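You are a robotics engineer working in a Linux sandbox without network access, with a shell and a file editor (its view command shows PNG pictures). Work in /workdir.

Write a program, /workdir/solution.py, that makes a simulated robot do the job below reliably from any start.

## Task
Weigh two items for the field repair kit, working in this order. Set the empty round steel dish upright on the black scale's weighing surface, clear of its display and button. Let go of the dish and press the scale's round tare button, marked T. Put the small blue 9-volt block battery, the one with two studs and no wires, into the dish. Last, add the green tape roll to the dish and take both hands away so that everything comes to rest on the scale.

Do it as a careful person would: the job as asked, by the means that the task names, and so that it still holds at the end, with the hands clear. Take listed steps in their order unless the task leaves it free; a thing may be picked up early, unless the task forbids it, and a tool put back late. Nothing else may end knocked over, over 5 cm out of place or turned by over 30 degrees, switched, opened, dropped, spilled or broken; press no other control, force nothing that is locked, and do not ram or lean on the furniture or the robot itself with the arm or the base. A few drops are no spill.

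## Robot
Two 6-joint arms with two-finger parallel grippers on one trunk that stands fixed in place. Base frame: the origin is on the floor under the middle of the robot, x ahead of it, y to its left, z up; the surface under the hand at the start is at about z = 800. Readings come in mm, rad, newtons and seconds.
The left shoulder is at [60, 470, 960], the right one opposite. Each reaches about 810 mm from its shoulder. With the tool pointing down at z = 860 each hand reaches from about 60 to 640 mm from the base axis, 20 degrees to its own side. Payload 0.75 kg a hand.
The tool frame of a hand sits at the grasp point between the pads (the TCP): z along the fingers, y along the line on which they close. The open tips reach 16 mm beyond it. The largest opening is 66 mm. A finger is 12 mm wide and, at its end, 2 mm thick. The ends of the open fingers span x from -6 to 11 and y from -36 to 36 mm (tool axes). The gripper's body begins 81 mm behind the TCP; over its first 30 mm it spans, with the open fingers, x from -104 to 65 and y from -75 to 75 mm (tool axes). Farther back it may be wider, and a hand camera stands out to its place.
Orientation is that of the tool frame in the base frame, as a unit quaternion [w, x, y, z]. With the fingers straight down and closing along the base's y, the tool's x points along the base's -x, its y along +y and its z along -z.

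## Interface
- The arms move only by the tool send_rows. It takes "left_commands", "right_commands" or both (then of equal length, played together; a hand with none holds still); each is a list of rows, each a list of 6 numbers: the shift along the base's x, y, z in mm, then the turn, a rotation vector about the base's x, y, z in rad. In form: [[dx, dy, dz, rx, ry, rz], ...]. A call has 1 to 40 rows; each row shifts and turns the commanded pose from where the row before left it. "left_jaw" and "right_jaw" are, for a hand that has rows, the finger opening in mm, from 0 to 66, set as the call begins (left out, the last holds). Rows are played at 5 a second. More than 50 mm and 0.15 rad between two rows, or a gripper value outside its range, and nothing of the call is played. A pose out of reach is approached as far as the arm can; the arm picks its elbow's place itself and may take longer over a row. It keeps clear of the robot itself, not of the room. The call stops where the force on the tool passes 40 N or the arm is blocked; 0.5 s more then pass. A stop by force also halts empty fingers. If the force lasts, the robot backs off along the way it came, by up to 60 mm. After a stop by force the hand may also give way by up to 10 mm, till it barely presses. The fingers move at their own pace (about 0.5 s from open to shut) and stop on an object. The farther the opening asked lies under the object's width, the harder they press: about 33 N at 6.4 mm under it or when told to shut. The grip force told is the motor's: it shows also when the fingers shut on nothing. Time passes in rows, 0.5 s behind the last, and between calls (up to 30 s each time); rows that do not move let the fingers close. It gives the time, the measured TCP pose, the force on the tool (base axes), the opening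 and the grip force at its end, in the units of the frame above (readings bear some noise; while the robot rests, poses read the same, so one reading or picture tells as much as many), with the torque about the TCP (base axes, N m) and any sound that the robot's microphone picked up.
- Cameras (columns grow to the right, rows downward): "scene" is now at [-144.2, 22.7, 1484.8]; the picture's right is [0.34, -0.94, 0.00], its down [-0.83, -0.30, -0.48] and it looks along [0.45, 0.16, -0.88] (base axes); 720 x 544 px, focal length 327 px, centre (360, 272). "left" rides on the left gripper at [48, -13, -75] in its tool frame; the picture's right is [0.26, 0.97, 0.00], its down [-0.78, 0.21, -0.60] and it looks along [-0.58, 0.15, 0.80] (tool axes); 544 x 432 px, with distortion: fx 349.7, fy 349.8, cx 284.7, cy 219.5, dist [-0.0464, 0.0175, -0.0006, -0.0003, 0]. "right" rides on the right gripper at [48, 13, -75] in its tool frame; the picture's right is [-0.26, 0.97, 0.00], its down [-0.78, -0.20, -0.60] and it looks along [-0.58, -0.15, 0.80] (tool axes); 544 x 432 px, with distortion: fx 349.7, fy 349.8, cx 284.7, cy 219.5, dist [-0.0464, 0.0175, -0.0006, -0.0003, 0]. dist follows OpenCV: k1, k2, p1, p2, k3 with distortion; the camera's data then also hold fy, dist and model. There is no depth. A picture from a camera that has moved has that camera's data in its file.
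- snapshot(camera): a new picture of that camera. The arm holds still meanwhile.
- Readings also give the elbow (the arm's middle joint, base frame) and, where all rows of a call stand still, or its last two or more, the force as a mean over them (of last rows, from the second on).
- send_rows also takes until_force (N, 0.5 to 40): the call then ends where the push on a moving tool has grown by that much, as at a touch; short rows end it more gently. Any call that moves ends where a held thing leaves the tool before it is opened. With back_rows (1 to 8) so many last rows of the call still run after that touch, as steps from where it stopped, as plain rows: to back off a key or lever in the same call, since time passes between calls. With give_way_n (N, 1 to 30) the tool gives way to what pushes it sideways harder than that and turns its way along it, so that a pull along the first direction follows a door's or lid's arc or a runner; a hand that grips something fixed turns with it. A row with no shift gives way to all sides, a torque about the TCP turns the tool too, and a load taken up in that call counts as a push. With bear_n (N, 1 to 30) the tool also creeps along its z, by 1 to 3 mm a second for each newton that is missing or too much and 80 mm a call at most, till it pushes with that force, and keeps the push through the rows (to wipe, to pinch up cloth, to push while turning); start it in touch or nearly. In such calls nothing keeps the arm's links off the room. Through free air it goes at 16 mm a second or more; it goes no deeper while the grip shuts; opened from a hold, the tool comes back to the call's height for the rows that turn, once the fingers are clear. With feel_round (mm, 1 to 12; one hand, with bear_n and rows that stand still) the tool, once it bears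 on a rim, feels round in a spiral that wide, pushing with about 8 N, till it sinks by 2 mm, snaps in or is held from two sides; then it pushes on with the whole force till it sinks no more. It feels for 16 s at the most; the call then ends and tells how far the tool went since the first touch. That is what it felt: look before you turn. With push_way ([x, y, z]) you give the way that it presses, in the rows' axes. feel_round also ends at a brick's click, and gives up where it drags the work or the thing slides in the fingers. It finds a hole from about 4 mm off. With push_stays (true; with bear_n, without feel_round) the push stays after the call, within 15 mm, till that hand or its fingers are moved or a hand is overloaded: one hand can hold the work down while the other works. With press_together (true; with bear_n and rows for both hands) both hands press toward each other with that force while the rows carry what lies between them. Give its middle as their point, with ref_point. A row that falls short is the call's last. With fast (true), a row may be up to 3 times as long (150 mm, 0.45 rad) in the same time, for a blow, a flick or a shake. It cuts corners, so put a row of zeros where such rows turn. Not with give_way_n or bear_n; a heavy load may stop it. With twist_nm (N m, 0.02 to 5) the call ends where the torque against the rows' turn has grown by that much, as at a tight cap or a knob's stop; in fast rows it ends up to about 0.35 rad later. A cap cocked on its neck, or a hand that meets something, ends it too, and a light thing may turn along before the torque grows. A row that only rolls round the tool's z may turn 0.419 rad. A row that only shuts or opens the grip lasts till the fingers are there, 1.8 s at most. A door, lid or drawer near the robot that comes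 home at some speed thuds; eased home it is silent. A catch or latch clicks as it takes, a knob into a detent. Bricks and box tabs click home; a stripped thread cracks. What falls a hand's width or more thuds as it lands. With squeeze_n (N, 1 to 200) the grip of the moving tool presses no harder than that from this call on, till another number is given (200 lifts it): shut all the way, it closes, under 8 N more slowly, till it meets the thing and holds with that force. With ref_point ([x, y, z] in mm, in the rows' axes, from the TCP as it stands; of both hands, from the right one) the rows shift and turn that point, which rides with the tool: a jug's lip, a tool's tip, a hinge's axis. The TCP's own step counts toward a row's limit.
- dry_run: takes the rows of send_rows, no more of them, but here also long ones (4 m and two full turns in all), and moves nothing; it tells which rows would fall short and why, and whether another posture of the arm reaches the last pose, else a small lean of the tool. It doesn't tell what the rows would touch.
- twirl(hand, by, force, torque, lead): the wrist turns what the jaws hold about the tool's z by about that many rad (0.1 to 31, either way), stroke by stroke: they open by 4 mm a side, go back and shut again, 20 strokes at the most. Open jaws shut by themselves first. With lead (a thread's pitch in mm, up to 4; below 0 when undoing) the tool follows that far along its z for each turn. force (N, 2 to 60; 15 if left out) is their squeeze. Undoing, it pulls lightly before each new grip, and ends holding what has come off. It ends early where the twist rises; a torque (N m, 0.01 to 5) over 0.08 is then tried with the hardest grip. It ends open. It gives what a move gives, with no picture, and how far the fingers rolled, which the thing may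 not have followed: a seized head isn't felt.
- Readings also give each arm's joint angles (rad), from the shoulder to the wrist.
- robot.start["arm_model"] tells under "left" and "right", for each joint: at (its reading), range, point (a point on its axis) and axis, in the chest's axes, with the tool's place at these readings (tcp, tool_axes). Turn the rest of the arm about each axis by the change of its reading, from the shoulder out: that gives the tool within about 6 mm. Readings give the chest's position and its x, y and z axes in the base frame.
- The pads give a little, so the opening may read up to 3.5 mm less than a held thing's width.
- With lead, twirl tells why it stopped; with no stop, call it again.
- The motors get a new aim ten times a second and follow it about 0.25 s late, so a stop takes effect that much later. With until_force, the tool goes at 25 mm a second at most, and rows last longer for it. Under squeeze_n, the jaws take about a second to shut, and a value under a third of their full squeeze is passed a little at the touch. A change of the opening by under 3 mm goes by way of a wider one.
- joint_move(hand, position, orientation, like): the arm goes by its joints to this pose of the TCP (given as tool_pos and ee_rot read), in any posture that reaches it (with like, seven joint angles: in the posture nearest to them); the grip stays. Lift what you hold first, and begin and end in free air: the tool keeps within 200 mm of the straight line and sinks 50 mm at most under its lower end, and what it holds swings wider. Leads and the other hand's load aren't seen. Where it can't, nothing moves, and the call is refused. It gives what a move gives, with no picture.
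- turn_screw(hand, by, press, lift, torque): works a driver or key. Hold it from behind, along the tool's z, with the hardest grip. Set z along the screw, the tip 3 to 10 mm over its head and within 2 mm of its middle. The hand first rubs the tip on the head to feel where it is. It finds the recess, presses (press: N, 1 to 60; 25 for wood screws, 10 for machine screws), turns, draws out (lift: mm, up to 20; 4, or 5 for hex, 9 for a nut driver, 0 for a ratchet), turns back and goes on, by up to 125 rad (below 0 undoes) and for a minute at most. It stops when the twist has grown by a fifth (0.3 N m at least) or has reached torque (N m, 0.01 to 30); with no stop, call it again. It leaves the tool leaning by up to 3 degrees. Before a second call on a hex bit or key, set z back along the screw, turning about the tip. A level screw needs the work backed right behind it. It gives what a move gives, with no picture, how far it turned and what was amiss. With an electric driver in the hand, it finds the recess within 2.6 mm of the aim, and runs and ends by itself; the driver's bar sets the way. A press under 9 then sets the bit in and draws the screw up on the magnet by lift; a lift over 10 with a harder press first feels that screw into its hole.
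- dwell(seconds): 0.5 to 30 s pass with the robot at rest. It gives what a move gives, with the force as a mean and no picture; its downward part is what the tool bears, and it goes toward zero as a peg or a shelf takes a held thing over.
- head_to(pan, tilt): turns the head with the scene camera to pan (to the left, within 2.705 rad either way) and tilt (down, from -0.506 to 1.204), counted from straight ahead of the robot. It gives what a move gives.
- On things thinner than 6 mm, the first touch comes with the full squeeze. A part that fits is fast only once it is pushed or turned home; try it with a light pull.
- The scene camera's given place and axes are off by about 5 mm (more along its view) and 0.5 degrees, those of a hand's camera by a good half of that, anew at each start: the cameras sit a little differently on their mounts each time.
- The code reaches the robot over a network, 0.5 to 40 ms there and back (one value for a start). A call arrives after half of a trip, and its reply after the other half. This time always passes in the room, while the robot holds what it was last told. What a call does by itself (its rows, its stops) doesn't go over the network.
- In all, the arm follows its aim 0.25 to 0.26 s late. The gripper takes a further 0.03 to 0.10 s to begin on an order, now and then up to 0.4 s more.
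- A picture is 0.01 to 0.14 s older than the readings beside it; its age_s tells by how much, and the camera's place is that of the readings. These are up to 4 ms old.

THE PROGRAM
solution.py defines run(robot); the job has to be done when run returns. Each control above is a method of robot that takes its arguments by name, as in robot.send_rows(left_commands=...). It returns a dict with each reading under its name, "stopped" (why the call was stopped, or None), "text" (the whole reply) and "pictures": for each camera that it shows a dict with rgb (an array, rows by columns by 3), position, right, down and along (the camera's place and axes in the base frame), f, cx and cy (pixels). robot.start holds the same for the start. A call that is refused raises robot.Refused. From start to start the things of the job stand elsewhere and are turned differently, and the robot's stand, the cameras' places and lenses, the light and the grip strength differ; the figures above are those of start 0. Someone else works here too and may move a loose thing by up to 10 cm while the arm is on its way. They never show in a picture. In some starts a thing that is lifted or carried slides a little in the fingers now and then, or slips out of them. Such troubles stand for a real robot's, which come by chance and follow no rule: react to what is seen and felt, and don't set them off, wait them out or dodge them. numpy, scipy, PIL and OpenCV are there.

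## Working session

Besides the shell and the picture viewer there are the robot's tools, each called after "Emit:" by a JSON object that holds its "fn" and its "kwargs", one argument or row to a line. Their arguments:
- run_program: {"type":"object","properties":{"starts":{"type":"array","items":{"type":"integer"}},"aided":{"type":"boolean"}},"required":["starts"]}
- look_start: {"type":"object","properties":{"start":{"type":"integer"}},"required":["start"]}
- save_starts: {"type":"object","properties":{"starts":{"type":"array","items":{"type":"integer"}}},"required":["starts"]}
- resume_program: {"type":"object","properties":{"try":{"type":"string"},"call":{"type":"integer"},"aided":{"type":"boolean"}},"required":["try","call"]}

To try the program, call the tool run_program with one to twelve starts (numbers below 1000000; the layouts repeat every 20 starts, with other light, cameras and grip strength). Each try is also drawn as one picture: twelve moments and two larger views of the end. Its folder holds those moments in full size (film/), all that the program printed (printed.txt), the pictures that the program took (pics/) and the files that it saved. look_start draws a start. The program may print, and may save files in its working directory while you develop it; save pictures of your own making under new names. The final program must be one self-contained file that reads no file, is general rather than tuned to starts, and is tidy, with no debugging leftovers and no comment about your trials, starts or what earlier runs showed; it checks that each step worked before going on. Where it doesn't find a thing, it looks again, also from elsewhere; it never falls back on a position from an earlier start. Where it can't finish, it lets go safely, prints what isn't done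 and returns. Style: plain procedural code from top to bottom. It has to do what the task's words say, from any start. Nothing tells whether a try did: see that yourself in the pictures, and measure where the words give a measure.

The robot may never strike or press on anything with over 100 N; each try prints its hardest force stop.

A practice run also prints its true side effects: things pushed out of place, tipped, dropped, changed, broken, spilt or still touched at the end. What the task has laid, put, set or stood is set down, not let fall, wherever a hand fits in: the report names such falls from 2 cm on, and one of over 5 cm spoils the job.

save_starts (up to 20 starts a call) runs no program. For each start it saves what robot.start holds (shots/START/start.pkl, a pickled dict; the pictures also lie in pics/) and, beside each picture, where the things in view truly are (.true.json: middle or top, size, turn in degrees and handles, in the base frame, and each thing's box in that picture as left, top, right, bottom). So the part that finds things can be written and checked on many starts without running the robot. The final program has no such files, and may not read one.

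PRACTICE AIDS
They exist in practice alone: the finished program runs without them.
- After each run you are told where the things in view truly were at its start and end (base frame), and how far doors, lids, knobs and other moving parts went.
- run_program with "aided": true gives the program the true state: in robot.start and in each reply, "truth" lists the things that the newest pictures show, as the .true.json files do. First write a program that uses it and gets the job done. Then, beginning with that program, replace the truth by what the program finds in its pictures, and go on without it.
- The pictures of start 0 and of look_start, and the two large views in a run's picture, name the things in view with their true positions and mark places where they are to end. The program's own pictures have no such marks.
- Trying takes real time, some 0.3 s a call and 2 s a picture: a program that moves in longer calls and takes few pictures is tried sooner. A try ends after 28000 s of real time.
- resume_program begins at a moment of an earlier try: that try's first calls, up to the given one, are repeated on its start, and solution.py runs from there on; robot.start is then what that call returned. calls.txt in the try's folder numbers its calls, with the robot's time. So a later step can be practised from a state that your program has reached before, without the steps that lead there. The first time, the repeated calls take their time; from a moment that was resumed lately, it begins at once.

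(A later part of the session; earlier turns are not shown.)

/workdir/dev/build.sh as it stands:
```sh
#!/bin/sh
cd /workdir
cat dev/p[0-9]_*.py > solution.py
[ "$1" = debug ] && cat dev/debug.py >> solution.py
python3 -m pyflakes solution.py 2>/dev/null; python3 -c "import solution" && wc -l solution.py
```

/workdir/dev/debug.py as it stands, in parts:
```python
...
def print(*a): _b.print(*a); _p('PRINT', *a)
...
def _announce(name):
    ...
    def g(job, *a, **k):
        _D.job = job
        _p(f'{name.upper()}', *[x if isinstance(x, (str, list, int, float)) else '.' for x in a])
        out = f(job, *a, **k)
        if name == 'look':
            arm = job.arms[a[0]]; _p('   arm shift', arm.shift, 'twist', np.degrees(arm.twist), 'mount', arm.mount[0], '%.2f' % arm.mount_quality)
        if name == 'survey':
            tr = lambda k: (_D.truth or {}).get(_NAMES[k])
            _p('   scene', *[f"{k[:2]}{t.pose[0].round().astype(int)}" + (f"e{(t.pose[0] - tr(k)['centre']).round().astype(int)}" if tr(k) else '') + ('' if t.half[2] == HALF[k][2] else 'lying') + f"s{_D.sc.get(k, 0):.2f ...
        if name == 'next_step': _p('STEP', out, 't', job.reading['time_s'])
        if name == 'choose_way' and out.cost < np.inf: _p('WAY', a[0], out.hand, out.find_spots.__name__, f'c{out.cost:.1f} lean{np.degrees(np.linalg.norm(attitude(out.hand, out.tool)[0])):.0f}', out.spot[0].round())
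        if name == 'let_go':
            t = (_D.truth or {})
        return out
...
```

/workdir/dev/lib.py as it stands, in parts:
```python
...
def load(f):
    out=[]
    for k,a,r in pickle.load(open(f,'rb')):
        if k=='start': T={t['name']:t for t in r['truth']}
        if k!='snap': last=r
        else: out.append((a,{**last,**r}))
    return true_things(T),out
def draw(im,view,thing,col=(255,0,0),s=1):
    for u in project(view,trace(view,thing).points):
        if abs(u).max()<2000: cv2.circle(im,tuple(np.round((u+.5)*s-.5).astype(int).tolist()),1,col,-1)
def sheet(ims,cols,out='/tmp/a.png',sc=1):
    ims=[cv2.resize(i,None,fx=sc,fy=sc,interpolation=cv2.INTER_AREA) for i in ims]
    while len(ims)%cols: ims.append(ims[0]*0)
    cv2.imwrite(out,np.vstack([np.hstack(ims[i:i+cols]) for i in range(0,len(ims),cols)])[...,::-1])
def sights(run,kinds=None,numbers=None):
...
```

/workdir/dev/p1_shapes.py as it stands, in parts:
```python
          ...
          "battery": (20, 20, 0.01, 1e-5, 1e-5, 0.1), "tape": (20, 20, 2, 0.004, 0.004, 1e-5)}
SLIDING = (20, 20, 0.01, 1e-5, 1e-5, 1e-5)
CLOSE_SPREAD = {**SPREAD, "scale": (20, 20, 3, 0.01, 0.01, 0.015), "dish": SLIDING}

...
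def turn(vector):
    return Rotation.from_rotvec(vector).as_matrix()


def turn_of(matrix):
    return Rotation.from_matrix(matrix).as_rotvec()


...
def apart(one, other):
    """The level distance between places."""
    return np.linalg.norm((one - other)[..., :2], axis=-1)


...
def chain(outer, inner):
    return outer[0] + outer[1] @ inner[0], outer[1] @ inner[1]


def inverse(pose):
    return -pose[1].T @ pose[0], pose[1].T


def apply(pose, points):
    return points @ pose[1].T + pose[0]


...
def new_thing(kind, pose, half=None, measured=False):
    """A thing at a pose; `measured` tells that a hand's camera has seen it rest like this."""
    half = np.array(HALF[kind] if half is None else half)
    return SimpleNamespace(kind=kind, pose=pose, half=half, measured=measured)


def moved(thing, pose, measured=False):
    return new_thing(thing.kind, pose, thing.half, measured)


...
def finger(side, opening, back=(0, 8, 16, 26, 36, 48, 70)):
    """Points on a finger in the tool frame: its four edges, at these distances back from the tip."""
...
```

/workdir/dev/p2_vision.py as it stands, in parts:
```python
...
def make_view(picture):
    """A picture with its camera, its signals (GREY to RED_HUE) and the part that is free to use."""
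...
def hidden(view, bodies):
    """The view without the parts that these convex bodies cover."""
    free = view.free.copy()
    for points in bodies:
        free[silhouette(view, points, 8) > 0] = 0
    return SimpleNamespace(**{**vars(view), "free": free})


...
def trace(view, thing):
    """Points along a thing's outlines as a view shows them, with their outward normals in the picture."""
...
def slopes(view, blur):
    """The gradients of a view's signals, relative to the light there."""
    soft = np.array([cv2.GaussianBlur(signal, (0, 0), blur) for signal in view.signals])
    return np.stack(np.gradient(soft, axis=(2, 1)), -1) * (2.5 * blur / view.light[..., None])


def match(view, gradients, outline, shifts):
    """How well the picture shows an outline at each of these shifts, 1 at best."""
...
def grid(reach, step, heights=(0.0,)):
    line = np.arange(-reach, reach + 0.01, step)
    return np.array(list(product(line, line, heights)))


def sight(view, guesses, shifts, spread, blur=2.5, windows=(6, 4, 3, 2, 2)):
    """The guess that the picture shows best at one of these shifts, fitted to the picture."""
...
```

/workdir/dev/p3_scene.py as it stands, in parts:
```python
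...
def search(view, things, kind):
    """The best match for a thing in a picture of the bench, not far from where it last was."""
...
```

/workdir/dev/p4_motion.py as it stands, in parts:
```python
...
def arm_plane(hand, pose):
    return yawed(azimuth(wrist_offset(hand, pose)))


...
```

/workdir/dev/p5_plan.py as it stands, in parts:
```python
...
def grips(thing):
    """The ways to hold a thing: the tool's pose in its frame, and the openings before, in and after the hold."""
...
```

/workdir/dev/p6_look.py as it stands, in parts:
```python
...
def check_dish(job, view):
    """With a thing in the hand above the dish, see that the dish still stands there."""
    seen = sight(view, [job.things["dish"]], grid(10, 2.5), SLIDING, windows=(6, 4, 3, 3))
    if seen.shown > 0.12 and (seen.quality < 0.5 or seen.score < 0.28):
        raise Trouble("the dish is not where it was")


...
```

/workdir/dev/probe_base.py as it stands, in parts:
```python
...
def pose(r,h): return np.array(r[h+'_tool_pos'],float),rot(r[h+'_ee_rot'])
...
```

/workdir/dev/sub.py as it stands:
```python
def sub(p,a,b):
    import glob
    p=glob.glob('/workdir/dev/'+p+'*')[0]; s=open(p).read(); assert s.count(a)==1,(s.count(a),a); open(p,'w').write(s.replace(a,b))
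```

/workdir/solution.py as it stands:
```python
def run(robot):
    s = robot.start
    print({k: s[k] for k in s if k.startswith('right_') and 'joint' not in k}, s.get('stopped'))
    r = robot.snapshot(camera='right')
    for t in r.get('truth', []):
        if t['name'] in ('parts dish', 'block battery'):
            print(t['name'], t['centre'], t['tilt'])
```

Emit:
{"fn": "resume_program", "kwargs": {
  "try": "031_start521",
  "call": 161,
  "aided": true
}}

```text
start 521: the program ran to its end; ended at 257 s after 1 calls; force stops 0; side effects: block battery is still touched; picture: runs/034_start521/film.png
truly, at the start (base frame, mm): parts dish middle [311.0, 55.0, 821.0], turned -143.0 degrees; parts scale pan top [398.0, -150.0, 818.0], turned -90.0 degrees; parts scale tare button middle [294.0, -205.0, 819.0], slid to -0.0 (shut 0.0, open 2.0); block battery middle [348.0, 205.0, 824.0], turned -93.0 degrees; insulating tape middle [377.0, 345.0, 809.0], turned 44.0 degrees; parts scale middle [380.0, -150.0, 809.0], turned -90.0 degrees; red battery plug middle [658.0, -59.0, 846.0], turned 162.0 degrees; black pack lead middle [674.0, -2.0, 851.0]; red pack lead middle [675.0, -2.0, 852.0]; purple battery pack middle [669.0, 5.0, 843.0], turned -88.0 degrees; black sleeved pack cable middle [654.0, 38.0, 834.0]; LED strip offcut middle [644.0, 38.0, 804.0]; axle carrier middle [676.0, 7.0, 823.0], turned -89.0 degrees; red balance lead middle [671.0, 50.0, 845.0]; clear balance plug middle [666.0, 76.0, 848.0], turned -151.0 degrees; sleeved voltage regulator middle [695.0, 5.0, 840.0], turned -90.0 degrees
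truly, at the end (base frame, mm): parts dish middle [397.0, -150.0, 839.0], turned -146.0 degrees; parts scale pan top [398.0, -150.0, 818.0], turned -90.0 degrees; parts scale tare button middle [294.0, -205.0, 819.0], slid to -0.0 (shut 0.0, open 2.0); block battery middle [359.0, -172.0, 860.0], turned -151.0 degrees; insulating tape middle [377.0, 345.0, 809.0], turned 44.0 degrees; parts scale middle [380.0, -150.0, 809.0], turned -90.0 degrees; red battery plug middle [658.0, -59.0, 846.0], turned 162.0 degrees; purple battery pack middle [669.0, 5.0, 843.0], turned -88.0 degrees; axle carrier middle [676.0, 7.0, 823.0], turned -89.0 degrees; LED strip offcut middle [644.0, 38.0, 804.0]; flux brush middle [579.0, 600.0, 805.0], turned -10.0 degrees; purple pasted board middle [565.0, 715.0, 806.0], turned -98.0 degrees; steel charging tray middle [765.0, -322.0, 809.0], turned -90.0 degrees; blue heat-proof board middle [575.0, 780.0, 802.0], turned -90.0 degrees; slip ring frame middle [742.0, 57.0, 814.0], turned -90.0 degrees; red shrink sleeve middle [670.0, 520.0, 802.0], turned -25.0 degrees
truly, parts that move: parts scale tare button slides from 0 (shut) to 2 (open) mm: -0 at the start, -0 to -0 on the way, -0 at the end
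{'right_tool_pos': [364.4, -167.1, 883.2], 'right_ee_rot': [0.035, -0.228, 0.973, -0.018], 'right_force': [-7.0, -7.7, -5.3], 'right_torque': [0.25, -0.31, 0.08], 'right_gripper_width': 16.4, 'right_grip_force': 26.4, 'right_elbow': [169.9, -355.8, 1224.9]} None
parts dish [397.0, -150.0, 839.0] 0
block battery [359.0, -172.0, 860.0] 4
```

```bash
cd /workdir; sh dev/build.sh; cat > /tmp/close.py <<'EOF'
exec(open('/workdir/dev/lib.py').read())
import os,re
rows={k:[] for k in ('dish','battery','tape','scale')}
for run in sorted(glob.glob('/workdir/runs/01[5-9]*')+glob.glob('/workdir/runs/02[0-7]*')+glob.glob('/workdir/runs/03[02]*')):
    if not os.path.exists(run+'/log.pkl'): continue
    log=pickle.load(open(run+'/log.pkl','rb'))
    L={int(l.split()[1]):l for l in open(run+'/debug.txt') if l.startswith('SEE')}
    for c,n,a,r in log:
        if n=='sight' and a['k'].get('windows')==(8,6,4,3,3):
            m=re.search(r' s(-?[\d.]+) q([\d.]+) v([\d.]+)',L[a['n']]); k=a['guesses'][0]['kind']
            e=apart(r['pose'][0],np.array(r['truth']['centre'])) if r['truth'] else np.nan
            rows[k].append((*map(float,m.groups()),apart(r['pose'][0],a['guesses'][0]['pose'][0]),e,run.split('/')[-1]+':%d'%a['n']))
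for k,R in rows.items():
    R.sort(); print(k,len(R),'median s %.2f'%np.median([r[0] for r in R]))
    for r in R[:14 if k=='dish' else 7]: print('   s%.2f q%.2f v%.2f d%.0f err%.0f %s'%r)
a=[cv2.imread(f'/workdir/runs/031_start521/pics/{n}_right.png')[...,::-1] for n in (181,184)]+[cv2.imread(f'/workdir/runs/031_start676/pics/019_left.png')[...,::-1]]
sheet([(255*(i/255.)**.7).astype(np.uint8) for i in a],3)
EOF
python3 /tmp/close.py
```

```text
1178 solution.py
dish 67 median s 0.64
   s0.02 q0.05 v0.61 d15 errnan 019_start45:3
   s0.40 q0.47 v0.43 d2 errnan 019_start45:6
   s0.45 q0.76 v0.44 d3 err4 030_start411:3
   s0.53 q0.77 v0.34 d12 err9 020_start56:3
   s0.55 q0.69 v0.39 d2 err3 021_start11:3
   s0.58 q0.41 v0.41 d2 err19 021_start6:7
   s0.58 q0.66 v0.37 d8 err11 027_start316:3
   s0.58 q0.75 v0.43 d8 err16 022_start13:6
   s0.58 q1.00 v0.30 d1 err8 024_start202:3
   s0.59 q0.56 v0.43 d8 err18 021_start6:6
   s0.59 q0.69 v0.37 d5 err20 027_start359:3
   s0.59 q0.75 v0.39 d5 err10 021_start16:3
   s0.60 q0.47 v0.38 d12 err10 027_start316:8
   s0.60 q0.56 v0.40 d2 err10 020_start28:3
battery 71 median s 0.68
   s0.00 q0.00 v1.00 d0 err85 021_start0:20
   s0.48 q0.61 v1.00 d7 err11 027_start336:11
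   s0.51 q0.64 v0.60 d8 err10 016_start13:7
   s0.52 q0.45 v1.00 d7 err16 020_start65:15
   s0.53 q0.63 v0.64 d1 err10 016_start13:8
   s0.53 q0.65 v0.95 d5 err16 027_start316:16
   s0.56 q0.51 v1.00 d0 err16 020_start65:16
tape 77 median s 0.76
   s0.00 q0.00 v0.68 d0 err84 022_start13:30
   s0.00 q0.00 v0.69 d1 err83 020_start78:29
   s0.00 q0.01 v0.75 d11 err58 021_start11:26
   s0.05 q0.05 v0.59 d10 errnan 019_start28:22
   s0.62 q0.94 v0.86 d3 err18 021_start6:41
   s0.67 q0.92 v0.82 d2 err9 027_start316:35
   s0.67 q0.97 v0.78 d2 err4 020_start66:27
scale 33 median s 0.65
   s0.57 q0.99 v0.42 d4 err7 032_start676:6
   s0.58 q1.00 v0.32 d8 err10 016_start13:3
   s0.58 q1.00 v0.42 d4 err7 027_start336:6
   s0.58 q1.00 v0.43 d3 err9 027_start316:11
   s0.59 q1.00 v0.33 d3 err2 022_start13:14
   s0.59 q1.00 v0.41 d4 err7 027_start359:10
   s0.59 q1.00 v0.46 d5 err9 021_start16:9
```

View /tmp/a.png

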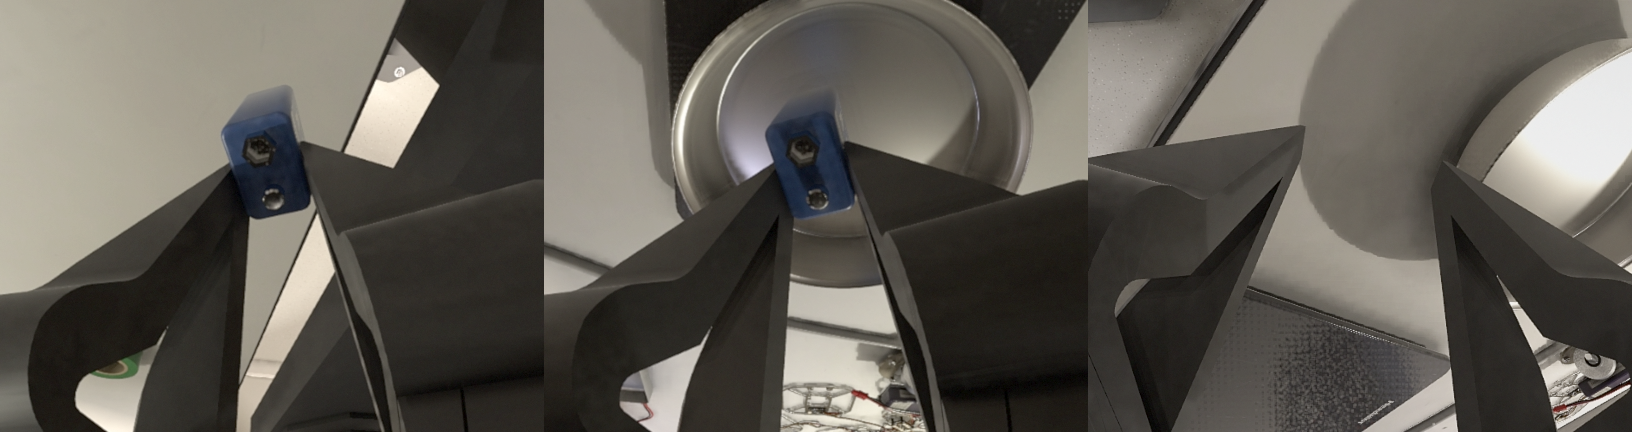

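```bash
cd /workdir; cat > /tmp/r3.py <<'EOF'
exec(open('/workdir/dev/lib.py').read())
rows=[]
def add(d,idx):
    fs=sorted(glob.glob(f'/workdir/runs/{d}/pics/*.png'),key=lambda f:int(f.split('/')[-1].split('_')[0]))
    print(d,' '.join(f.split('/')[-1][:5] for f in fs))
    sc=[f for f in fs[3:] if 'scene' in f] if idx is None else fs[idx]
    sc=sc[:9]
    for f in sc:
        im=cv2.imread(f)[...,::-1]
        if 'scene' in f: im=im[150:390,230:530]
        im=cv2.resize(im,(544,432)).copy(); im=(255*(im/255.)**.7).astype(np.uint8)
        cv2.putText(im,d[-3:]+' '+f.split('/')[-1][:5],(8,50),0,1.7,(255,255,0),4); rows.append(im)
    while len(rows)%9: rows.append(rows[0]*0)
for d in ('031_start542','031_start608','031_start698'): add(d,None)
add('031_start521',slice(45,54)); add('031_start521',slice(54,63))
sheet(rows,9,sc=.33)
EOF
python3 /tmp/r3.py
```

```text
031_start542 000_s 000_l 000_r 002_l 005_r 007_s 010_r 012_r 018_r 039_r 043_r 058_s 061_r 063_r 069_r 079_r 081_r 095_s 098_r 101_r 113_s 116_r 120_l 122_l 128_l 135_l 139_l 141_l 152_s 154_r 157_r 162_r 172_r 175_r 187_s 189_r 193_l 195_l 201_l 209_l 215_l 218_l 231_s 233_r 236_r 240_r 249_r 253_r 255_r 258_r 271_s 273_r 275_r 280_r 290_r 293_r 306_s 308_r
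031_start608 000_s 000_l 000_r 002_l 005_r 007_s 010_l 012_l 019_l 027_s 030_l 032_l 038_l 041_l 052_l 056_l 069_s 072_r 077_r 089_s 092_r 096_l 098_l 103_l 105_l 116_l 119_l 122_l 134_s 136_r 139_r 144_r 164_r 167_r 179_s 181_r 185_l 187_l 191_l 194_l 203_l 206_l 218_s 220_r 223_r 228_r 241_r 244_r 257_s 259_r
031_start698 000_s 000_l 000_r 002_l 005_r 007_s 010_r 012_r 017_r 024_s 027_r 029_r 034_r 048_r 053_r 067_s 070_r 072_r 077_r 086_r 088_r 103_s 106_r 109_r 124_s 127_r 131_l 133_l 139_l 147_l 151_l 153_l 165_s 167_r 170_r 175_r 185_r 189_r 201_s 203_r 207_l 209_l 213_l 223_l 226_l 237_s 239_r 241_r 247_r 262_r 266_r 278_s 280_r
031_start521 000_s 000_l 000_r 002_l 005_r 007_s 010_r 012_r 018_r 039_r 043_r 057_s 060_r 062_r 068_r 079_r 082_r 098_s 101_r 104_r 115_s 118_r 122_l 124_l 130_l 137_l 141_l 160_s 162_r 165_r 169_r 181_r 184_r 200_s 202_r 206_l 208_l 215_l 222_l 225_l 227_l 239_s 241_r 244_r 249_r 259_r 262_r 264_r 267_r 279_s 281_r 283_r 289_r 300_r 303_r 316_s 318_r
031_start521 000_s 000_l 000_r 002_l 005_r 007_s 010_r 012_r 018_r 039_r 043_r 057_s 060_r 062_r 068_r 079_r 082_r 098_s 101_r 104_r 115_s 118_r 122_l 124_l 130_l 137_l 141_l 160_s 162_r 165_r 169_r 181_r 184_r 200_s 202_r 206_l 208_l 215_l 222_l 225_l 227_l 239_s 241_r 244_r 249_r 259_r 262_r 264_r 267_r 279_s 281_r 283_r 289_r 300_r 303_r 316_s 318_r
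```

View /tmp/a.png

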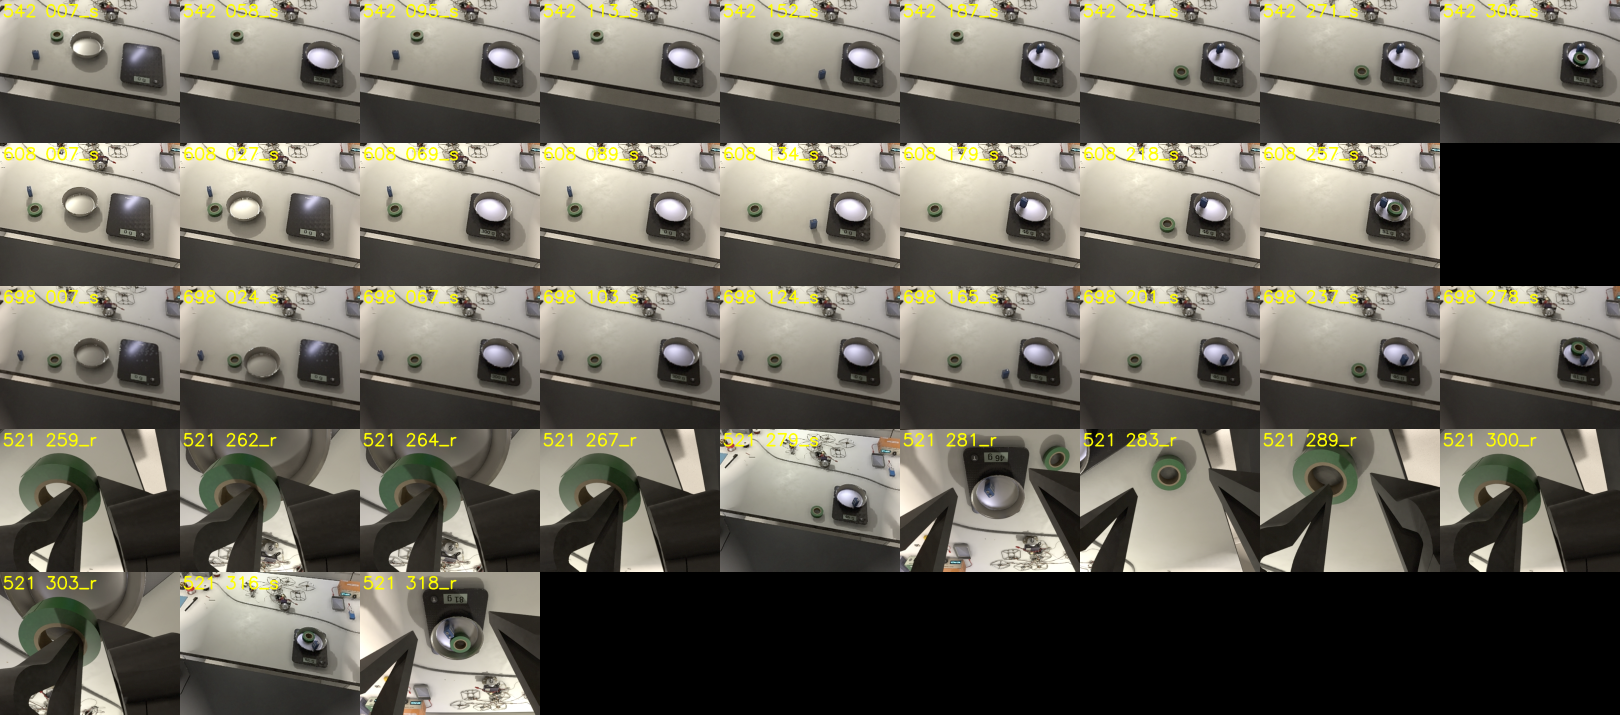

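```bash
cd /workdir; cat > /tmp/cd2.py <<'EOF'
exec(open('/workdir/dev/lib.py').read())
import os,re
cases=[]
for run in sorted(glob.glob('/workdir/runs/01[5-9]*')+glob.glob('/workdir/runs/02[0-7]*')+glob.glob('/workdir/runs/03[02]*')):
    if not os.path.exists(run+'/log.pkl'): continue
    L=open(run+'/debug.txt').read().split('\n')
    ns=[int(L[i+1].split()[1]) for i,l in enumerate(L) if l.startswith('CHECK_DISH') and L[i+1].startswith('SEE')]
    if ns:
        for S in sights(run,numbers=ns): cases.append((run.split('/')[-1]+':%d'%S.n,S.view,S.guesses[0],S))
rng=np.random.default_rng(0)
def off(r):
    a=rng.uniform(0,6.28); return r*np.array([np.cos(a),np.sin(a),0])
D=(30,40,50,60,80,100)
near=[[off(4)+UP*rng.normal(0,3) for _ in range(5)] for c in cases]
far=[[off(r) for r in D] for c in cases]
V={'slide':(grid(10,2.5),SLIDING,2.5),'free':(grid(12.5,2.5,(-4,0,4)),SPREAD['dish'],2.5),'free15':(grid(15,2.5,(-4,0,4)),SPREAD['dish'],2.5),'free15b':(grid(15,2.5,(-4,0,4)),SPREAD['dish'],3.5)}
out={}
for k,(sh,sp,bl) in V.items():
    def ev(v,g,o):
        s=sight(v,[moved(g,(g.pose[0]+o,g.pose[1]))],sh,sp,blur=bl,windows=(6,4,3,3)); return s.score,s.quality,s.shown
    out[k]=(np.array([ev(v,g,o) for (n,v,g,S),O in zip(cases,near) for o in O]),np.array([ev(v,g,o) for (n,v,g,S),O in zip(cases,far) for o in O]))
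pickle.dump(out,open('/tmp/cd2.pkl','wb'))
for k,(P,N) in out.items():
    nz=lambda X:X[:,0]*(0.8+0.2/np.maximum(X[:,2],1e-3))
    print(k,'norm score pos pct',np.percentile(nz(P)[P[:,2]>.12],[0,1,3,10,50]).round(2).tolist(),'q',np.percentile(P[P[:,2]>.12,1],[0,1,3,10,50]).round(2).tolist())
    rules={'now':lambda X:(X[:,1]<.5)|(X[:,0]<.28)}
    for t in (.4,.45,.5,.55,.6): rules[f'n<{t}']=lambda X,t=t:nz(X)<t
    for t in (.9,1.,1.1): rules[f'n+q<{t}']=lambda X,t=t:nz(X)+X[:,1]<t
    for t in (.8,.9): rules[f's+q<{t}']=lambda X,t=t:X[:,0]+X[:,1]<t
    for r,f in rules.items():
        al=lambda X:(X[:,2]>.12)&f(X)
        print('    %-8s false %.3f caught'%(r,al(P).mean()),al(N).reshape(-1,6).mean(0).round(2).tolist())
EOF
time python3 /tmp/cd2.py
```

```text
slide norm score pos pct [0.39, 0.48, 0.53, 0.64, 0.83] q [0.27, 0.35, 0.44, 0.57, 0.77]
    now      false 0.072 caught [0.94, 0.92, 0.86, 0.77, 0.72, 0.67]
    n<0.4    false 0.003 caught [0.48, 0.73, 0.73, 0.66, 0.67, 0.64]
    n<0.45   false 0.006 caught [0.69, 0.75, 0.78, 0.67, 0.69, 0.64]
    n<0.5    false 0.016 caught [0.75, 0.86, 0.83, 0.69, 0.72, 0.64]
    n<0.55   false 0.041 caught [0.89, 0.91, 0.88, 0.7, 0.72, 0.66]
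    n<0.6    false 0.069 caught [0.94, 0.94, 0.91, 0.72, 0.72, 0.66]
    n+q<0.9  false 0.019 caught [0.66, 0.83, 0.83, 0.67, 0.69, 0.58]
    n+q<1.0  false 0.028 caught [0.86, 0.91, 0.86, 0.7, 0.7, 0.61]
    n+q<1.1  false 0.047 caught [0.95, 0.92, 0.88, 0.72, 0.72, 0.66]
    s+q<0.8  false 0.041 caught [0.88, 0.92, 0.86, 0.73, 0.7, 0.59]
    s+q<0.9  false 0.066 caught [0.95, 0.94, 0.91, 0.77, 0.72, 0.64]
free norm score pos pct [0.6, 0.64, 0.67, 0.75, 0.88] q [0.55, 0.58, 0.67, 0.78, 0.98]
    now      false 0.000 caught [0.78, 0.94, 0.86, 0.77, 0.7, 0.66]
    n<0.4    false 0.000 caught [0.22, 0.58, 0.58, 0.66, 0.62, 0.61]
    n<0.45   false 0.000 caught [0.39, 0.66, 0.67, 0.69, 0.64, 0.62]
    n<0.5    false 0.000 caught [0.61, 0.75, 0.77, 0.72, 0.7, 0.62]
    n<0.55   false 0.000 caught [0.69, 0.84, 0.83, 0.73, 0.7, 0.64]
    n<0.6    false 0.003 caught [0.88, 0.92, 0.84, 0.77, 0.73, 0.66]
    n+q<0.9  false 0.000 caught [0.38, 0.69, 0.72, 0.72, 0.66, 0.61]
    n+q<1.0  false 0.000 caught [0.56, 0.84, 0.81, 0.72, 0.67, 0.61]
    n+q<1.1  false 0.000 caught [0.86, 0.91, 0.84, 0.75, 0.7, 0.64]
    s+q<0.8  false 0.000 caught [0.64, 0.92, 0.84, 0.72, 0.7, 0.62]
    s+q<0.9  false 0.003 caught [0.83, 0.95, 0.86, 0.81, 0.7, 0.64]
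free15 norm score pos pct [0.6, 0.66, 0.68, 0.76, 0.88] q [0.45, 0.57, 0.67, 0.77, 0.98]
    now      false 0.003 caught [0.75, 0.84, 0.81, 0.8, 0.78, 0.59]
    n<0.4    false 0.000 caught [0.12, 0.47, 0.5, 0.66, 0.69, 0.55]
    n<0.45   false 0.000 caught [0.23, 0.52, 0.61, 0.72, 0.7, 0.55]
    n<0.5    false 0.000 caught [0.38, 0.66, 0.7, 0.75, 0.73, 0.56]
    n<0.55   false 0.000 caught [0.61, 0.77, 0.75, 0.78, 0.77, 0.58]
    n<0.6    false 0.003 caught [0.8, 0.83, 0.8, 0.8, 0.8, 0.59]
    n+q<0.9  false 0.000 caught [0.3, 0.61, 0.69, 0.75, 0.66, 0.52]
    n+q<1.0  false 0.000 caught [0.55, 0.75, 0.77, 0.75, 0.72, 0.53]
    n+q<1.1  false 0.000 caught [0.78, 0.83, 0.78, 0.8, 0.78, 0.58]
    s+q<0.8  false 0.000 caught [0.52, 0.8, 0.78, 0.75, 0.75, 0.56]
    s+q<0.9  false 0.006 caught [0.8, 0.84, 0.81, 0.83, 0.78, 0.61]
free15b norm score pos pct [0.63, 0.69, 0.72, 0.79, 0.89] q [0.44, 0.51, 0.56, 0.7, 0.99]
    now      false 0.009 caught [0.78, 0.81, 0.8, 0.8, 0.81, 0.64]
    n<0.4    false 0.000 caught [0.06, 0.34, 0.44, 0.66, 0.66, 0.58]
    n<0.45   false 0.000 caught [0.12, 0.41, 0.53, 0.72, 0.69, 0.58]
    n<0.5    false 0.000 caught [0.27, 0.55, 0.62, 0.73, 0.75, 0.58]
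    n<0.55   false 0.000 caught [0.41, 0.62, 0.7, 0.77, 0.77, 0.58]
    n<0.6    false 0.000 caught [0.5, 0.78, 0.75, 0.78, 0.81, 0.62]
    n+q<0.9  false 0.000 caught [0.27, 0.53, 0.66, 0.73, 0.7, 0.53]
    n+q<1.0  false 0.000 caught [0.42, 0.66, 0.78, 0.77, 0.72, 0.56]
    n+q<1.1  false 0.000 caught [0.67, 0.72, 0.78, 0.8, 0.8, 0.62]
    s+q<0.8  false 0.000 caught [0.5, 0.72, 0.78, 0.78, 0.77, 0.59]
    s+q<0.9  false 0.016 caught [0.67, 0.83, 0.81, 0.84, 0.78, 0.64]
real	6m26.965s
user	5m49.383s
sys	0m32.164s
```

```bash
cd /workdir; python3 - <<'EOF'
exec(open('dev/sub.py').read())
sub('p6_','''grid(10, 2.5), SLIDING, windows=(6, 4, 3, 3))''','''grid(12.5, 2.5, (-4, 0, 4)), SPREAD["dish"], windows=(6, 4, 3, 3))''')
sub('p1_','''SLIDING = (20, 20, 0.01, 1e-5, 1e-5, 1e-5)
CLOSE_SPREAD = {**SPREAD, "scale": (20, 20, 3, 0.01, 0.01, 0.015), "dish": SLIDING}''','''CLOSE_SPREAD = {**SPREAD, "scale": (20, 20, 3, 0.01, 0.01, 0.015), "dish": (20, 20, 0.01, 1e-5, 1e-5, 1e-5)}''')
EOF
grep -n SLIDING dev/p*.py; grep -n "grid(12.5" dev/p6*.py | awk '{print length($0), $0}'
cat > solution.py <<'EOF'
def run(robot):
    s = robot.start
    print({k: s[k] for k in s if k.startswith('right_') and 'joint' not in k}, s.get('stopped'))
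    r = robot.snapshot(camera='right')
    for t in r.get('truth', []):
        if t['name'] in ('parts dish', 'block battery'):
            print(t['name'], t['centre'], t['tilt'])
EOF
sed -n 140,153p runs/031_start521/calls.txt | tr '\n' ';'
```

```text
115 126:    seen = sight(view, [job.things["dish"]], grid(12.5, 2.5, (-4, 0, 4)), SPREAD["dish"], windows=(6, 4, 3, 3))
140 233.7 s send_rows;141 234.6 s send_rows;142 234.7 s snapshot;143 235.7 s send_rows;144 236.8 s send_rows;145 237.6 s send_rows;146 238.4 s send_rows;147 239.1 s send_rows;148 239.9 s send_rows;149 241.4 s send_rows;150 242.6 s send_rows;151 243.7 s send_rows;152 245.4 s send_rows;153 245.5 s snapshot;
```

Emit:
{"fn": "resume_program", "kwargs": {
  "try": "031_start521",
  "call": 155,
  "aided": true
}}

```text
start 521: the program ran to its end; ended at 250 s after 1 calls; force stops 0; side effects: block battery is still touched; picture: runs/035_start521/film.png
truly, at the start (base frame, mm): parts dish middle [311.0, 55.0, 821.0], turned -143.0 degrees; parts scale pan top [398.0, -150.0, 818.0], turned -90.0 degrees; parts scale tare button middle [294.0, -205.0, 819.0], slid to -0.0 (shut 0.0, open 2.0); block battery middle [348.0, 205.0, 824.0], turned -93.0 degrees; insulating tape middle [377.0, 345.0, 809.0], turned 44.0 degrees; parts scale middle [380.0, -150.0, 809.0], turned -90.0 degrees; red battery plug middle [658.0, -59.0, 846.0], turned 162.0 degrees; black pack lead middle [674.0, -2.0, 851.0]; red pack lead middle [675.0, -2.0, 852.0]; purple battery pack middle [669.0, 5.0, 843.0], turned -88.0 degrees; black sleeved pack cable middle [654.0, 38.0, 834.0]; LED strip offcut middle [644.0, 38.0, 804.0]; axle carrier middle [676.0, 7.0, 823.0], turned -89.0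 degrees; red balance lead middle [671.0, 50.0, 845.0]; clear balance plug middle [666.0, 76.0, 848.0], turned -151.0 degrees; sleeved voltage regulator middle [695.0, 5.0, 840.0], turned -90.0 degrees
truly, at the end (base frame, mm): parts dish middle [397.0, -150.0, 839.0], turned -146.0 degrees; parts scale pan top [398.0, -150.0, 818.0], turned -90.0 degrees; parts scale tare button middle [294.0, -205.0, 819.0], slid to -0.0 (shut 0.0, open 2.0); block battery middle [367.0, -167.0, 888.0], turned -151.0 degrees; insulating tape middle [377.0, 345.0, 809.0], turned 44.0 degrees; parts scale middle [380.0, -150.0, 809.0], turned -90.0 degrees; red battery plug middle [658.0, -59.0, 846.0], turned 162.0 degrees; black pack lead middle [674.0, -2.0, 851.0]; purple battery pack middle [669.0, 5.0, 843.0], turned -88.0 degrees; red pack lead middle [675.0, -2.0, 852.0]; axle carrier middle [676.0, 7.0, 823.0], turned -89.0 degrees; LED strip offcut middle [644.0, 38.0, 804.0]; flux brush middle [579.0, 600.0, 805.0], turned -10.0 degrees; purple pasted board middle [565.0, 715.0, 806.0], turned -98.0 degrees; black shrink sleeve middle [645.0, 480.0, 802.0], turned 10.0 degrees; steel charging tray middle [765.0, -322.0, 809.0], turned -90.0 degrees
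truly, parts that move: parts scale tare button slides from 0 (shut) to 2 (open) mm: -0 at the start, -0 to 2 on the way, -0 at the end
{'right_tool_pos': [369.7, -163.3, 913.8], 'right_ee_rot': [0.058, -0.224, 0.973, -0.009], 'right_force': [11.9, 13.7, -1.8], 'right_torque': [-0.34, 0.17, 0.02], 'right_gripper_width': 16.4, 'right_grip_force': 26.4, 'right_elbow': [160.9, -365.8, 1231.9]} None
parts dish [397.0, -150.0, 839.0] 0
block battery [367.0, -167.0, 888.0] 8
```

Emit:
{"fn": "resume_program", "kwargs": {
  "try": "031_start521",
  "call": 157,
  "aided": true
}}

```text
start 521: the program ran to its end; ended at 252 s after 1 calls; force stops 0; side effects: block battery is still touched; block battery does not stay where it was left; picture: runs/036_start521/film.png
truly, at the start (base frame, mm): parts dish middle [311.0, 55.0, 821.0], turned -143.0 degrees; parts scale pan top [398.0, -150.0, 818.0], turned -90.0 degrees; parts scale tare button middle [294.0, -205.0, 819.0], slid to -0.0 (shut 0.0, open 2.0); block battery middle [348.0, 205.0, 824.0], turned -93.0 degrees; insulating tape middle [377.0, 345.0, 809.0], turned 44.0 degrees; parts scale middle [380.0, -150.0, 809.0], turned -90.0 degrees; red battery plug middle [658.0, -59.0, 846.0], turned 162.0 degrees; black pack lead middle [674.0, -2.0, 851.0]; red pack lead middle [675.0, -2.0, 852.0]; purple battery pack middle [669.0, 5.0, 843.0], turned -88.0 degrees; black sleeved pack cable middle [654.0, 38.0, 834.0]; LED strip offcut middle [644.0, 38.0, 804.0]; axle carrier middle [676.0, 7.0, 823.0], turned -89.0 degrees; red balance lead middle [671.0, 50.0, 845.0]; clear balance plug middle [666.0, 76.0, 848.0], turned -151.0 degrees; sleeved voltage regulator middle [695.0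, 5.0, 840.0], turned -90.0 degrees
truly, at the end (base frame, mm): parts dish middle [397.0, -150.0, 839.0], turned -146.0 degrees; parts scale pan top [398.0, -150.0, 818.0], turned -90.0 degrees; parts scale tare button middle [294.0, -205.0, 819.0], slid to -0.0 (shut 0.0, open 2.0); block battery middle [368.0, -164.0, 863.0], turned -151.0 degrees; insulating tape middle [377.0, 345.0, 809.0], turned 44.0 degrees; parts scale middle [380.0, -150.0, 809.0], turned -90.0 degrees; red battery plug middle [658.0, -59.0, 846.0], turned 162.0 degrees; purple battery pack middle [669.0, 5.0, 843.0], turned -88.0 degrees; black pack lead middle [674.0, -2.0, 851.0]; red pack lead middle [675.0, -2.0, 852.0]; axle carrier middle [676.0, 7.0, 823.0], turned -89.0 degrees; LED strip offcut middle [644.0, 38.0, 804.0]; flux brush middle [579.0, 600.0, 805.0], turned -10.0 degrees; purple pasted board middle [565.0, 715.0, 806.0], turned -98.0 degrees; steel charging tray middle [765.0, -322.0, 809.0], turned -90.0 degrees; blue heat-proof board middle [575.0, 780.0, 802.0], turned -90.0 degrees
truly, parts that move: parts scale tare button slides from 0 (shut) to 2 (open) mm: -0 at the start, -0 to -0 on the way, -0 at the end
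{'right_tool_pos': [370.0, -161.0, 888.2], 'right_ee_rot': [0.074, -0.224, 0.972, 0.007], 'right_force': [1.7, 1.9, 5.7], 'right_torque': [-0.35, 0.23, 0.01], 'right_gripper_width': 16.4, 'right_grip_force': 26.4, 'right_elbow': [163.9, -362.8, 1229.9]} None
parts dish [397.0, -150.0, 839.0] 0
block battery [368.0, -164.0, 863.0] 10
```

Emit:
{"fn": "resume_program", "kwargs": {
  "try": "031_start521",
  "call": 158,
  "aided": true
}}

```text
start 521: the program ran to its end; ended at 253 s after 1 calls; force stops 0; side effects: block battery is still touched; picture: runs/037_start521/film.png
truly, at the start (base frame, mm): parts dish middle [311.0, 55.0, 821.0], turned -143.0 degrees; parts scale pan top [398.0, -150.0, 818.0], turned -90.0 degrees; parts scale tare button middle [294.0, -205.0, 819.0], slid to -0.0 (shut 0.0, open 2.0); block battery middle [348.0, 205.0, 824.0], turned -93.0 degrees; insulating tape middle [377.0, 345.0, 809.0], turned 44.0 degrees; parts scale middle [380.0, -150.0, 809.0], turned -90.0 degrees; red battery plug middle [658.0, -59.0, 846.0], turned 162.0 degrees; black pack lead middle [674.0, -2.0, 851.0]; red pack lead middle [675.0, -2.0, 852.0]; purple battery pack middle [669.0, 5.0, 843.0], turned -88.0 degrees; black sleeved pack cable middle [654.0, 38.0, 834.0]; LED strip offcut middle [644.0, 38.0, 804.0]; axle carrier middle [676.0, 7.0, 823.0], turned -89.0 degrees; red balance lead middle [671.0, 50.0, 845.0]; clear balance plug middle [666.0, 76.0, 848.0], turned -151.0 degrees; sleeved voltage regulator middle [695.0, 5.0, 840.0], turned -90.0 degrees
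truly, at the end (base frame, mm): parts dish middle [397.0, -150.0, 839.0], turned -146.0 degrees; parts scale pan top [398.0, -150.0, 818.0], turned -90.0 degrees; parts scale tare button middle [294.0, -205.0, 819.0], slid to -0.0 (shut 0.0, open 2.0); block battery middle [368.0, -164.0, 857.0], turned -151.0 degrees; insulating tape middle [377.0, 345.0, 809.0], turned 44.0 degrees; parts scale middle [380.0, -150.0, 809.0], turned -90.0 degrees; red battery plug middle [658.0, -59.0, 846.0], turned 162.0 degrees; purple battery pack middle [669.0, 5.0, 843.0], turned -88.0 degrees; black pack lead middle [674.0, -2.0, 851.0]; red pack lead middle [675.0, -2.0, 852.0]; axle carrier middle [676.0, 7.0, 823.0], turned -89.0 degrees; LED strip offcut middle [644.0, 38.0, 804.0]; flux brush middle [579.0, 600.0, 805.0], turned -10.0 degrees; purple pasted board middle [565.0, 715.0, 806.0], turned -98.0 degrees; steel charging tray middle [765.0, -322.0, 809.0], turned -90.0 degrees; slip ring frame middle [742.0, 57.0, 814.0], turned -90.0 degrees
truly, parts that move: parts scale tare button slides from 0 (shut) to 2 (open) mm: -0 at the start, -0 to -0 on the way, -0 at the end
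{'right_tool_pos': [371.1, -160.2, 882.0], 'right_ee_rot': [0.068, -0.228, 0.971, 0.004], 'right_force': [-9.0, -10.6, 13.6], 'right_torque': [0.24, 0.09, 0.01], 'right_gripper_width': 16.4, 'right_grip_force': 26.4, 'right_elbow': [167.9, -358.8, 1226.9]} None
parts dish [397.0, -150.0, 839.0] 0
block battery [368.0, -164.0, 857.0] 6
```

```bash
cd /workdir; sh dev/build.sh; grep -H "^HOLD" runs/0{15,16,17,18,20,21,22,24,25,27,30,32}*/debug.txt 2>/dev/null | sed 's|runs/||; s|/debug.txt:HOLD||' | awk '$7!="nan"{r=$7-$5; print r, $0}' | sort -n > /tmp/h.txt; wc -l < /tmp/h.txt; head -22 /tmp/h.txt; echo; tail -4 /tmp/h.txt; echo; awk '$6!=0' /tmp/h.txt | head -30
```

```text
1177 solution.py
276
-16 021_start6 dish #93 slide 0 true -16 tilt 9
-14 021_start6 dish #97 slide 0 true -14 tilt 3
-9 021_start3 dish #34 slide 0 true -9 tilt 3
-8 021_start3 dish #38 slide 0 true -8 tilt 2
-5 022_start13 dish #55 slide 0 true -5 tilt 5
-5 032_start521 dish #37 slide 0 true -5 tilt 3
-5 032_start676 dish #24 slide 0 true -5 tilt 4
-4 016_start13 battery #73 slide 0 true -4 tilt 88
-4 020_start56 dish #72 slide 0 true -4 tilt 5
-4 020_start56 dish #75 slide 0 true -4 tilt 4
-4 020_start56 tape #212 slide 0 true -4 tilt 1
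-4 021_start0 dish #33 slide 0 true -4 tilt 2
-4 021_start16 dish #24 slide 0 true -4 tilt 3
-4 021_start3 dish #102 slide 0 true -4 tilt 4
-4 021_start6 battery #181 slide 0 true -4 tilt 89
-4 022_start13 dish #49 slide 0 true -4 tilt 5
-4 022_start15 battery #107 slide 0 true -4 tilt 1
-4 022_start15 dish #49 slide 0 true -4 tilt 3
-4 027_start316 dish #78 slide 0 true -4 tilt 4
-4 030_start411 dish #36 slide 0 true -4 tilt 1
-3 020_start43 dish #28 slide 0 true -3 tilt 4
-3 020_start66 dish #25 slide 0 true -3 tilt 3

8 020_start56 battery #132 slide 0 true 8 tilt 1
8 027_start316 battery #135 slide 0 true 8 tilt 0
8 027_start336 battery #92 slide 0 true 8 tilt 1
8 032_start676 battery #82 slide 0 true 8 tilt 1

2 015_start5 battery #44 slide -12 true -10 tilt 89
5 020_start65 battery #119 slide -6 true -1 tilt 3
6 032_start521 battery #112 slide -15 true -9 tilt 4
```

```bash
cd /workdir; cat > /tmp/v.py <<'EOF'
exec(open('/workdir/dev/lib.py').read())
a=[cv2.imread(f'/workdir/runs/031_start521/pics/{n}.png')[...,::-1] for n in ('165_right','169_right','181_right','137_left')]
sheet([(255*(i/255.)**.7).astype(np.uint8)[20:300,120:420] for i in a],4,sc=1.3)
EOF
python3 /tmp/v.py; for n in 169 181 184; do python3 -c "
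import json;d=json.load(open('/workdir/runs/031_start521/pics/${n}_right.json'));print(d['position'],d['along'])"; done
```

```text
[289.5, -38.9, 945.4] [-0.1365, 0.6356, -0.7598]
[291.5, -35.4, 985.6] [-0.1356, 0.6334, -0.7619]
[311.6, -173.4, 981.6] [0.676, 0.1204, -0.727]
```

View /tmp/a.png

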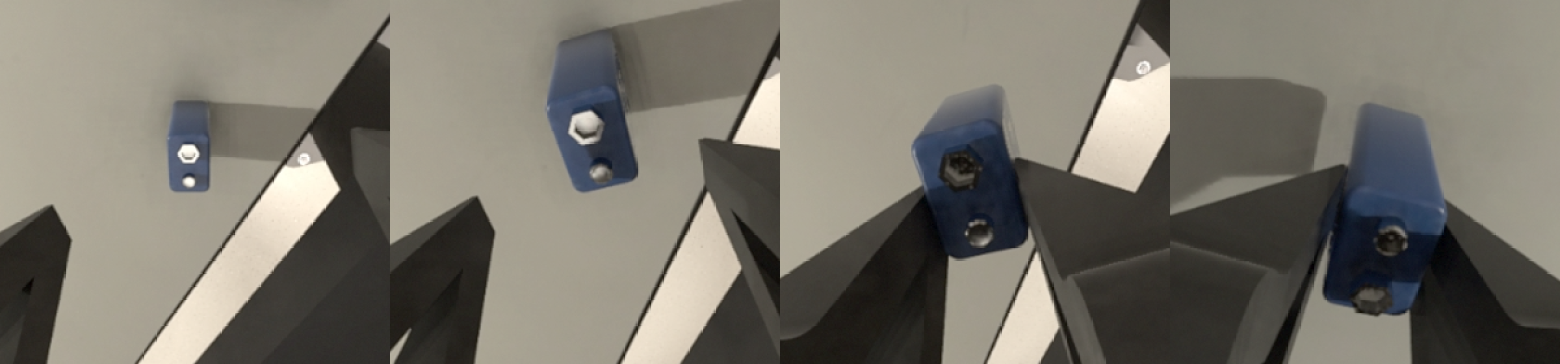

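```bash
cd /workdir; grep -B3 -A3 "^HOLD battery" runs/032_start521/debug.txt | grep -E "HOLD batt"; grep "arm shift" runs/032_start521/debug.txt | sed -n '1p;8,14p'; grep "^WAY" runs/032_start521/debug.txt; cat > /tmp/sl.py <<'EOF'
exec(open('/workdir/dev/lib.py').read())
import re
L=open('/workdir/runs/032_start521/debug.txt').read().split('\n')
i=[i for i,l in enumerate(L) if l.startswith('LOOK right battery')][-1]
l=[x for x in L[i:] if 'arm shift' in x][0]; print(l)
nums=[np.array(x.split(),float) for x in re.findall(r'\[([^\]]*)\]',l)]
log=pickle.load(open('/workdir/runs/032_start521/log.pkl','rb'))
ax=np.array([[-0.26,0.97,0],[-0.78,-0.20,-0.60],[-0.58,-0.15,0.80]]).T
nominal=(np.array([48,13,-75.]),turn(turn_of(ax)))
ims=[]
for n in (181,184):
    f=f'/workdir/runs/031_start521/pics/{n}_right.png'; rgb=cv2.imread(f)[...,::-1].copy()
    v=make_view({**json.load(open(f[:-3]+'json')),'rgb':rgb})
    tool=chain(v.pose,inverse(nominal)); tool=(tool[0],turn(arm_plane('right',tool)@np.radians(nums[1]))@tool[1])
    v.pose=chain(tool,(nums[2],nominal[1])); v=hidden(v,[apply(tool,finger(s,16.4).reshape(-1,3)) for s in (-1,1)])
    b=new_thing('battery',(np.zeros(3),np.eye(3)))
    G=[g for g in grips(b) if g.width<20 and g.before>40]
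    G.sort(key=lambda g:-chain(tool,inverse(g.pose))[1][2,2])
    sh=grid(3,1.5,range(-21,4,3))
    for g in G[:6:2]:
        th=moved(b,chain(tool,inverse(g.pose)))
        sc=match(v,slopes(v,2.5),trace(v,th),sh)
        print(n,'tilt %.0f'%np.degrees(np.arccos(th.pose[1][2,2])),{int(z):round(float(sc[sh[:,2]==z].max()),2) for z in np.unique(sh[:,2])})
        if g is G[0]:
            im=(255*(rgb/255.)**.7).astype(np.uint8); draw(im,v,th,(255,255,0)); draw(im,v,moved(th,(th.pose[0]+sh[sc.argmax()],th.pose[1]))); ims.append(im[20:300,120:420])
            ims.append(np.repeat((255*np.clip(v.signals[BLUE_HUE]/v.light*v.free,0,1)).astype(np.uint8)[20:300,120:420,None],3,2))
sheet(ims,4,sc=1.3)
EOF
python3 /tmp/sl.py
```

```text
HOLD battery #112 slide -15 true -9 tilt 4
HOLD battery #117 slide 0 true 5 tilt 4
HOLD battery #145 slide 0 true 2 tilt 0
HOLD battery #148 slide 0 true -0 tilt 1
   arm shift [ 2.2 -0.6  5.7] twist [ 2.2 -0.8  3.4] mount [ 47.1  15.  -71.2] 1.00
   arm shift [ 1.2 -1.8  1.2] twist [ 1.8 -1.5  2.4] mount [ 47.1  15.  -71.2] 1.00
   arm shift [ 1.9 -0.9  5.3] twist [ 2.2 -0.8  3.7] mount [ 47.1  15.  -71.2] 1.00
   arm shift [2.7 7.3 3.9] twist [-1.1  0.3  1.3] mount [ 51.9 -11.4 -76. ] 1.00
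   arm shift [2.7 7.3 3.9] twist [-1.1  0.3  1.3] mount [ 51.9 -11.4 -76. ] 1.00
   arm shift [2.7 7.3 3.9] twist [-1.1  0.3  1.3] mount [ 51.9 -11.4 -76. ] 1.00
   arm shift [-1.2  0.2  5.1] twist [ 1.5 -0.9  3.5] mount [ 47.1  15.  -71.2] 1.00
   arm shift [-1.2  0.2  5.1] twist [ 1.5 -0.9  3.5] mount [ 47.1  15.  -71.2] 1.00
WAY dish right final_spots c0.2 lean18 [ 401. -149.  838.]
WAY dish right final_spots c0.1 lean18 [ 402. -149.  838.]
WAY battery left relay_spots c1.0 lean0 [284.  12. 823.]
WAY battery right final_spots c1.2 lean6 [ 433. -128.  854.]
WAY tape left relay_spots c0.5 lean0 [304.  11. 810.]
WAY tape right final_spots c0.7 lean6 [ 381. -136.  841.]
   arm shift [-1.2  0.2  5.1] twist [ 1.5 -0.9  3.5] mount [ 47.1  15.  -71.2] 1.00
181 tilt 1 {-21: 0.28, -18: 0.26, -15: 0.2, -12: 0.15, -9: 0.18, -6: 0.21, -3: 0.18, 0: 0.17, 3: 0.18}
181 tilt 5 {-21: 0.26, -18: 0.29, -15: 0.24, -12: 0.23, -9: 0.23, -6: 0.21, -3: 0.2, 0: 0.19, 3: 0.18}
181 tilt 7 {-21: 0.29, -18: 0.27, -15: 0.2, -12: 0.16, -9: 0.16, -6: 0.16, -3: 0.18, 0: 0.17, 3: 0.19}
184 tilt 1 {-21: 0.26, -18: 0.29, -15: 0.23, -12: 0.14, -9: 0.14, -6: 0.18, -3: 0.19, 0: 0.21, 3: 0.21}
184 tilt 6 {-21: 0.32, -18: 0.3, -15: 0.22, -12: 0.14, -9: 0.14, -6: 0.13, -3: 0.15, 0: 0.17, 3: 0.19}
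184 tilt 7 {-21: 0.25, -18: 0.31, -15: 0.26, -12: 0.21, -9: 0.23, -6: 0.25, -3: 0.25, 0: 0.24, 3: 0.23}
```

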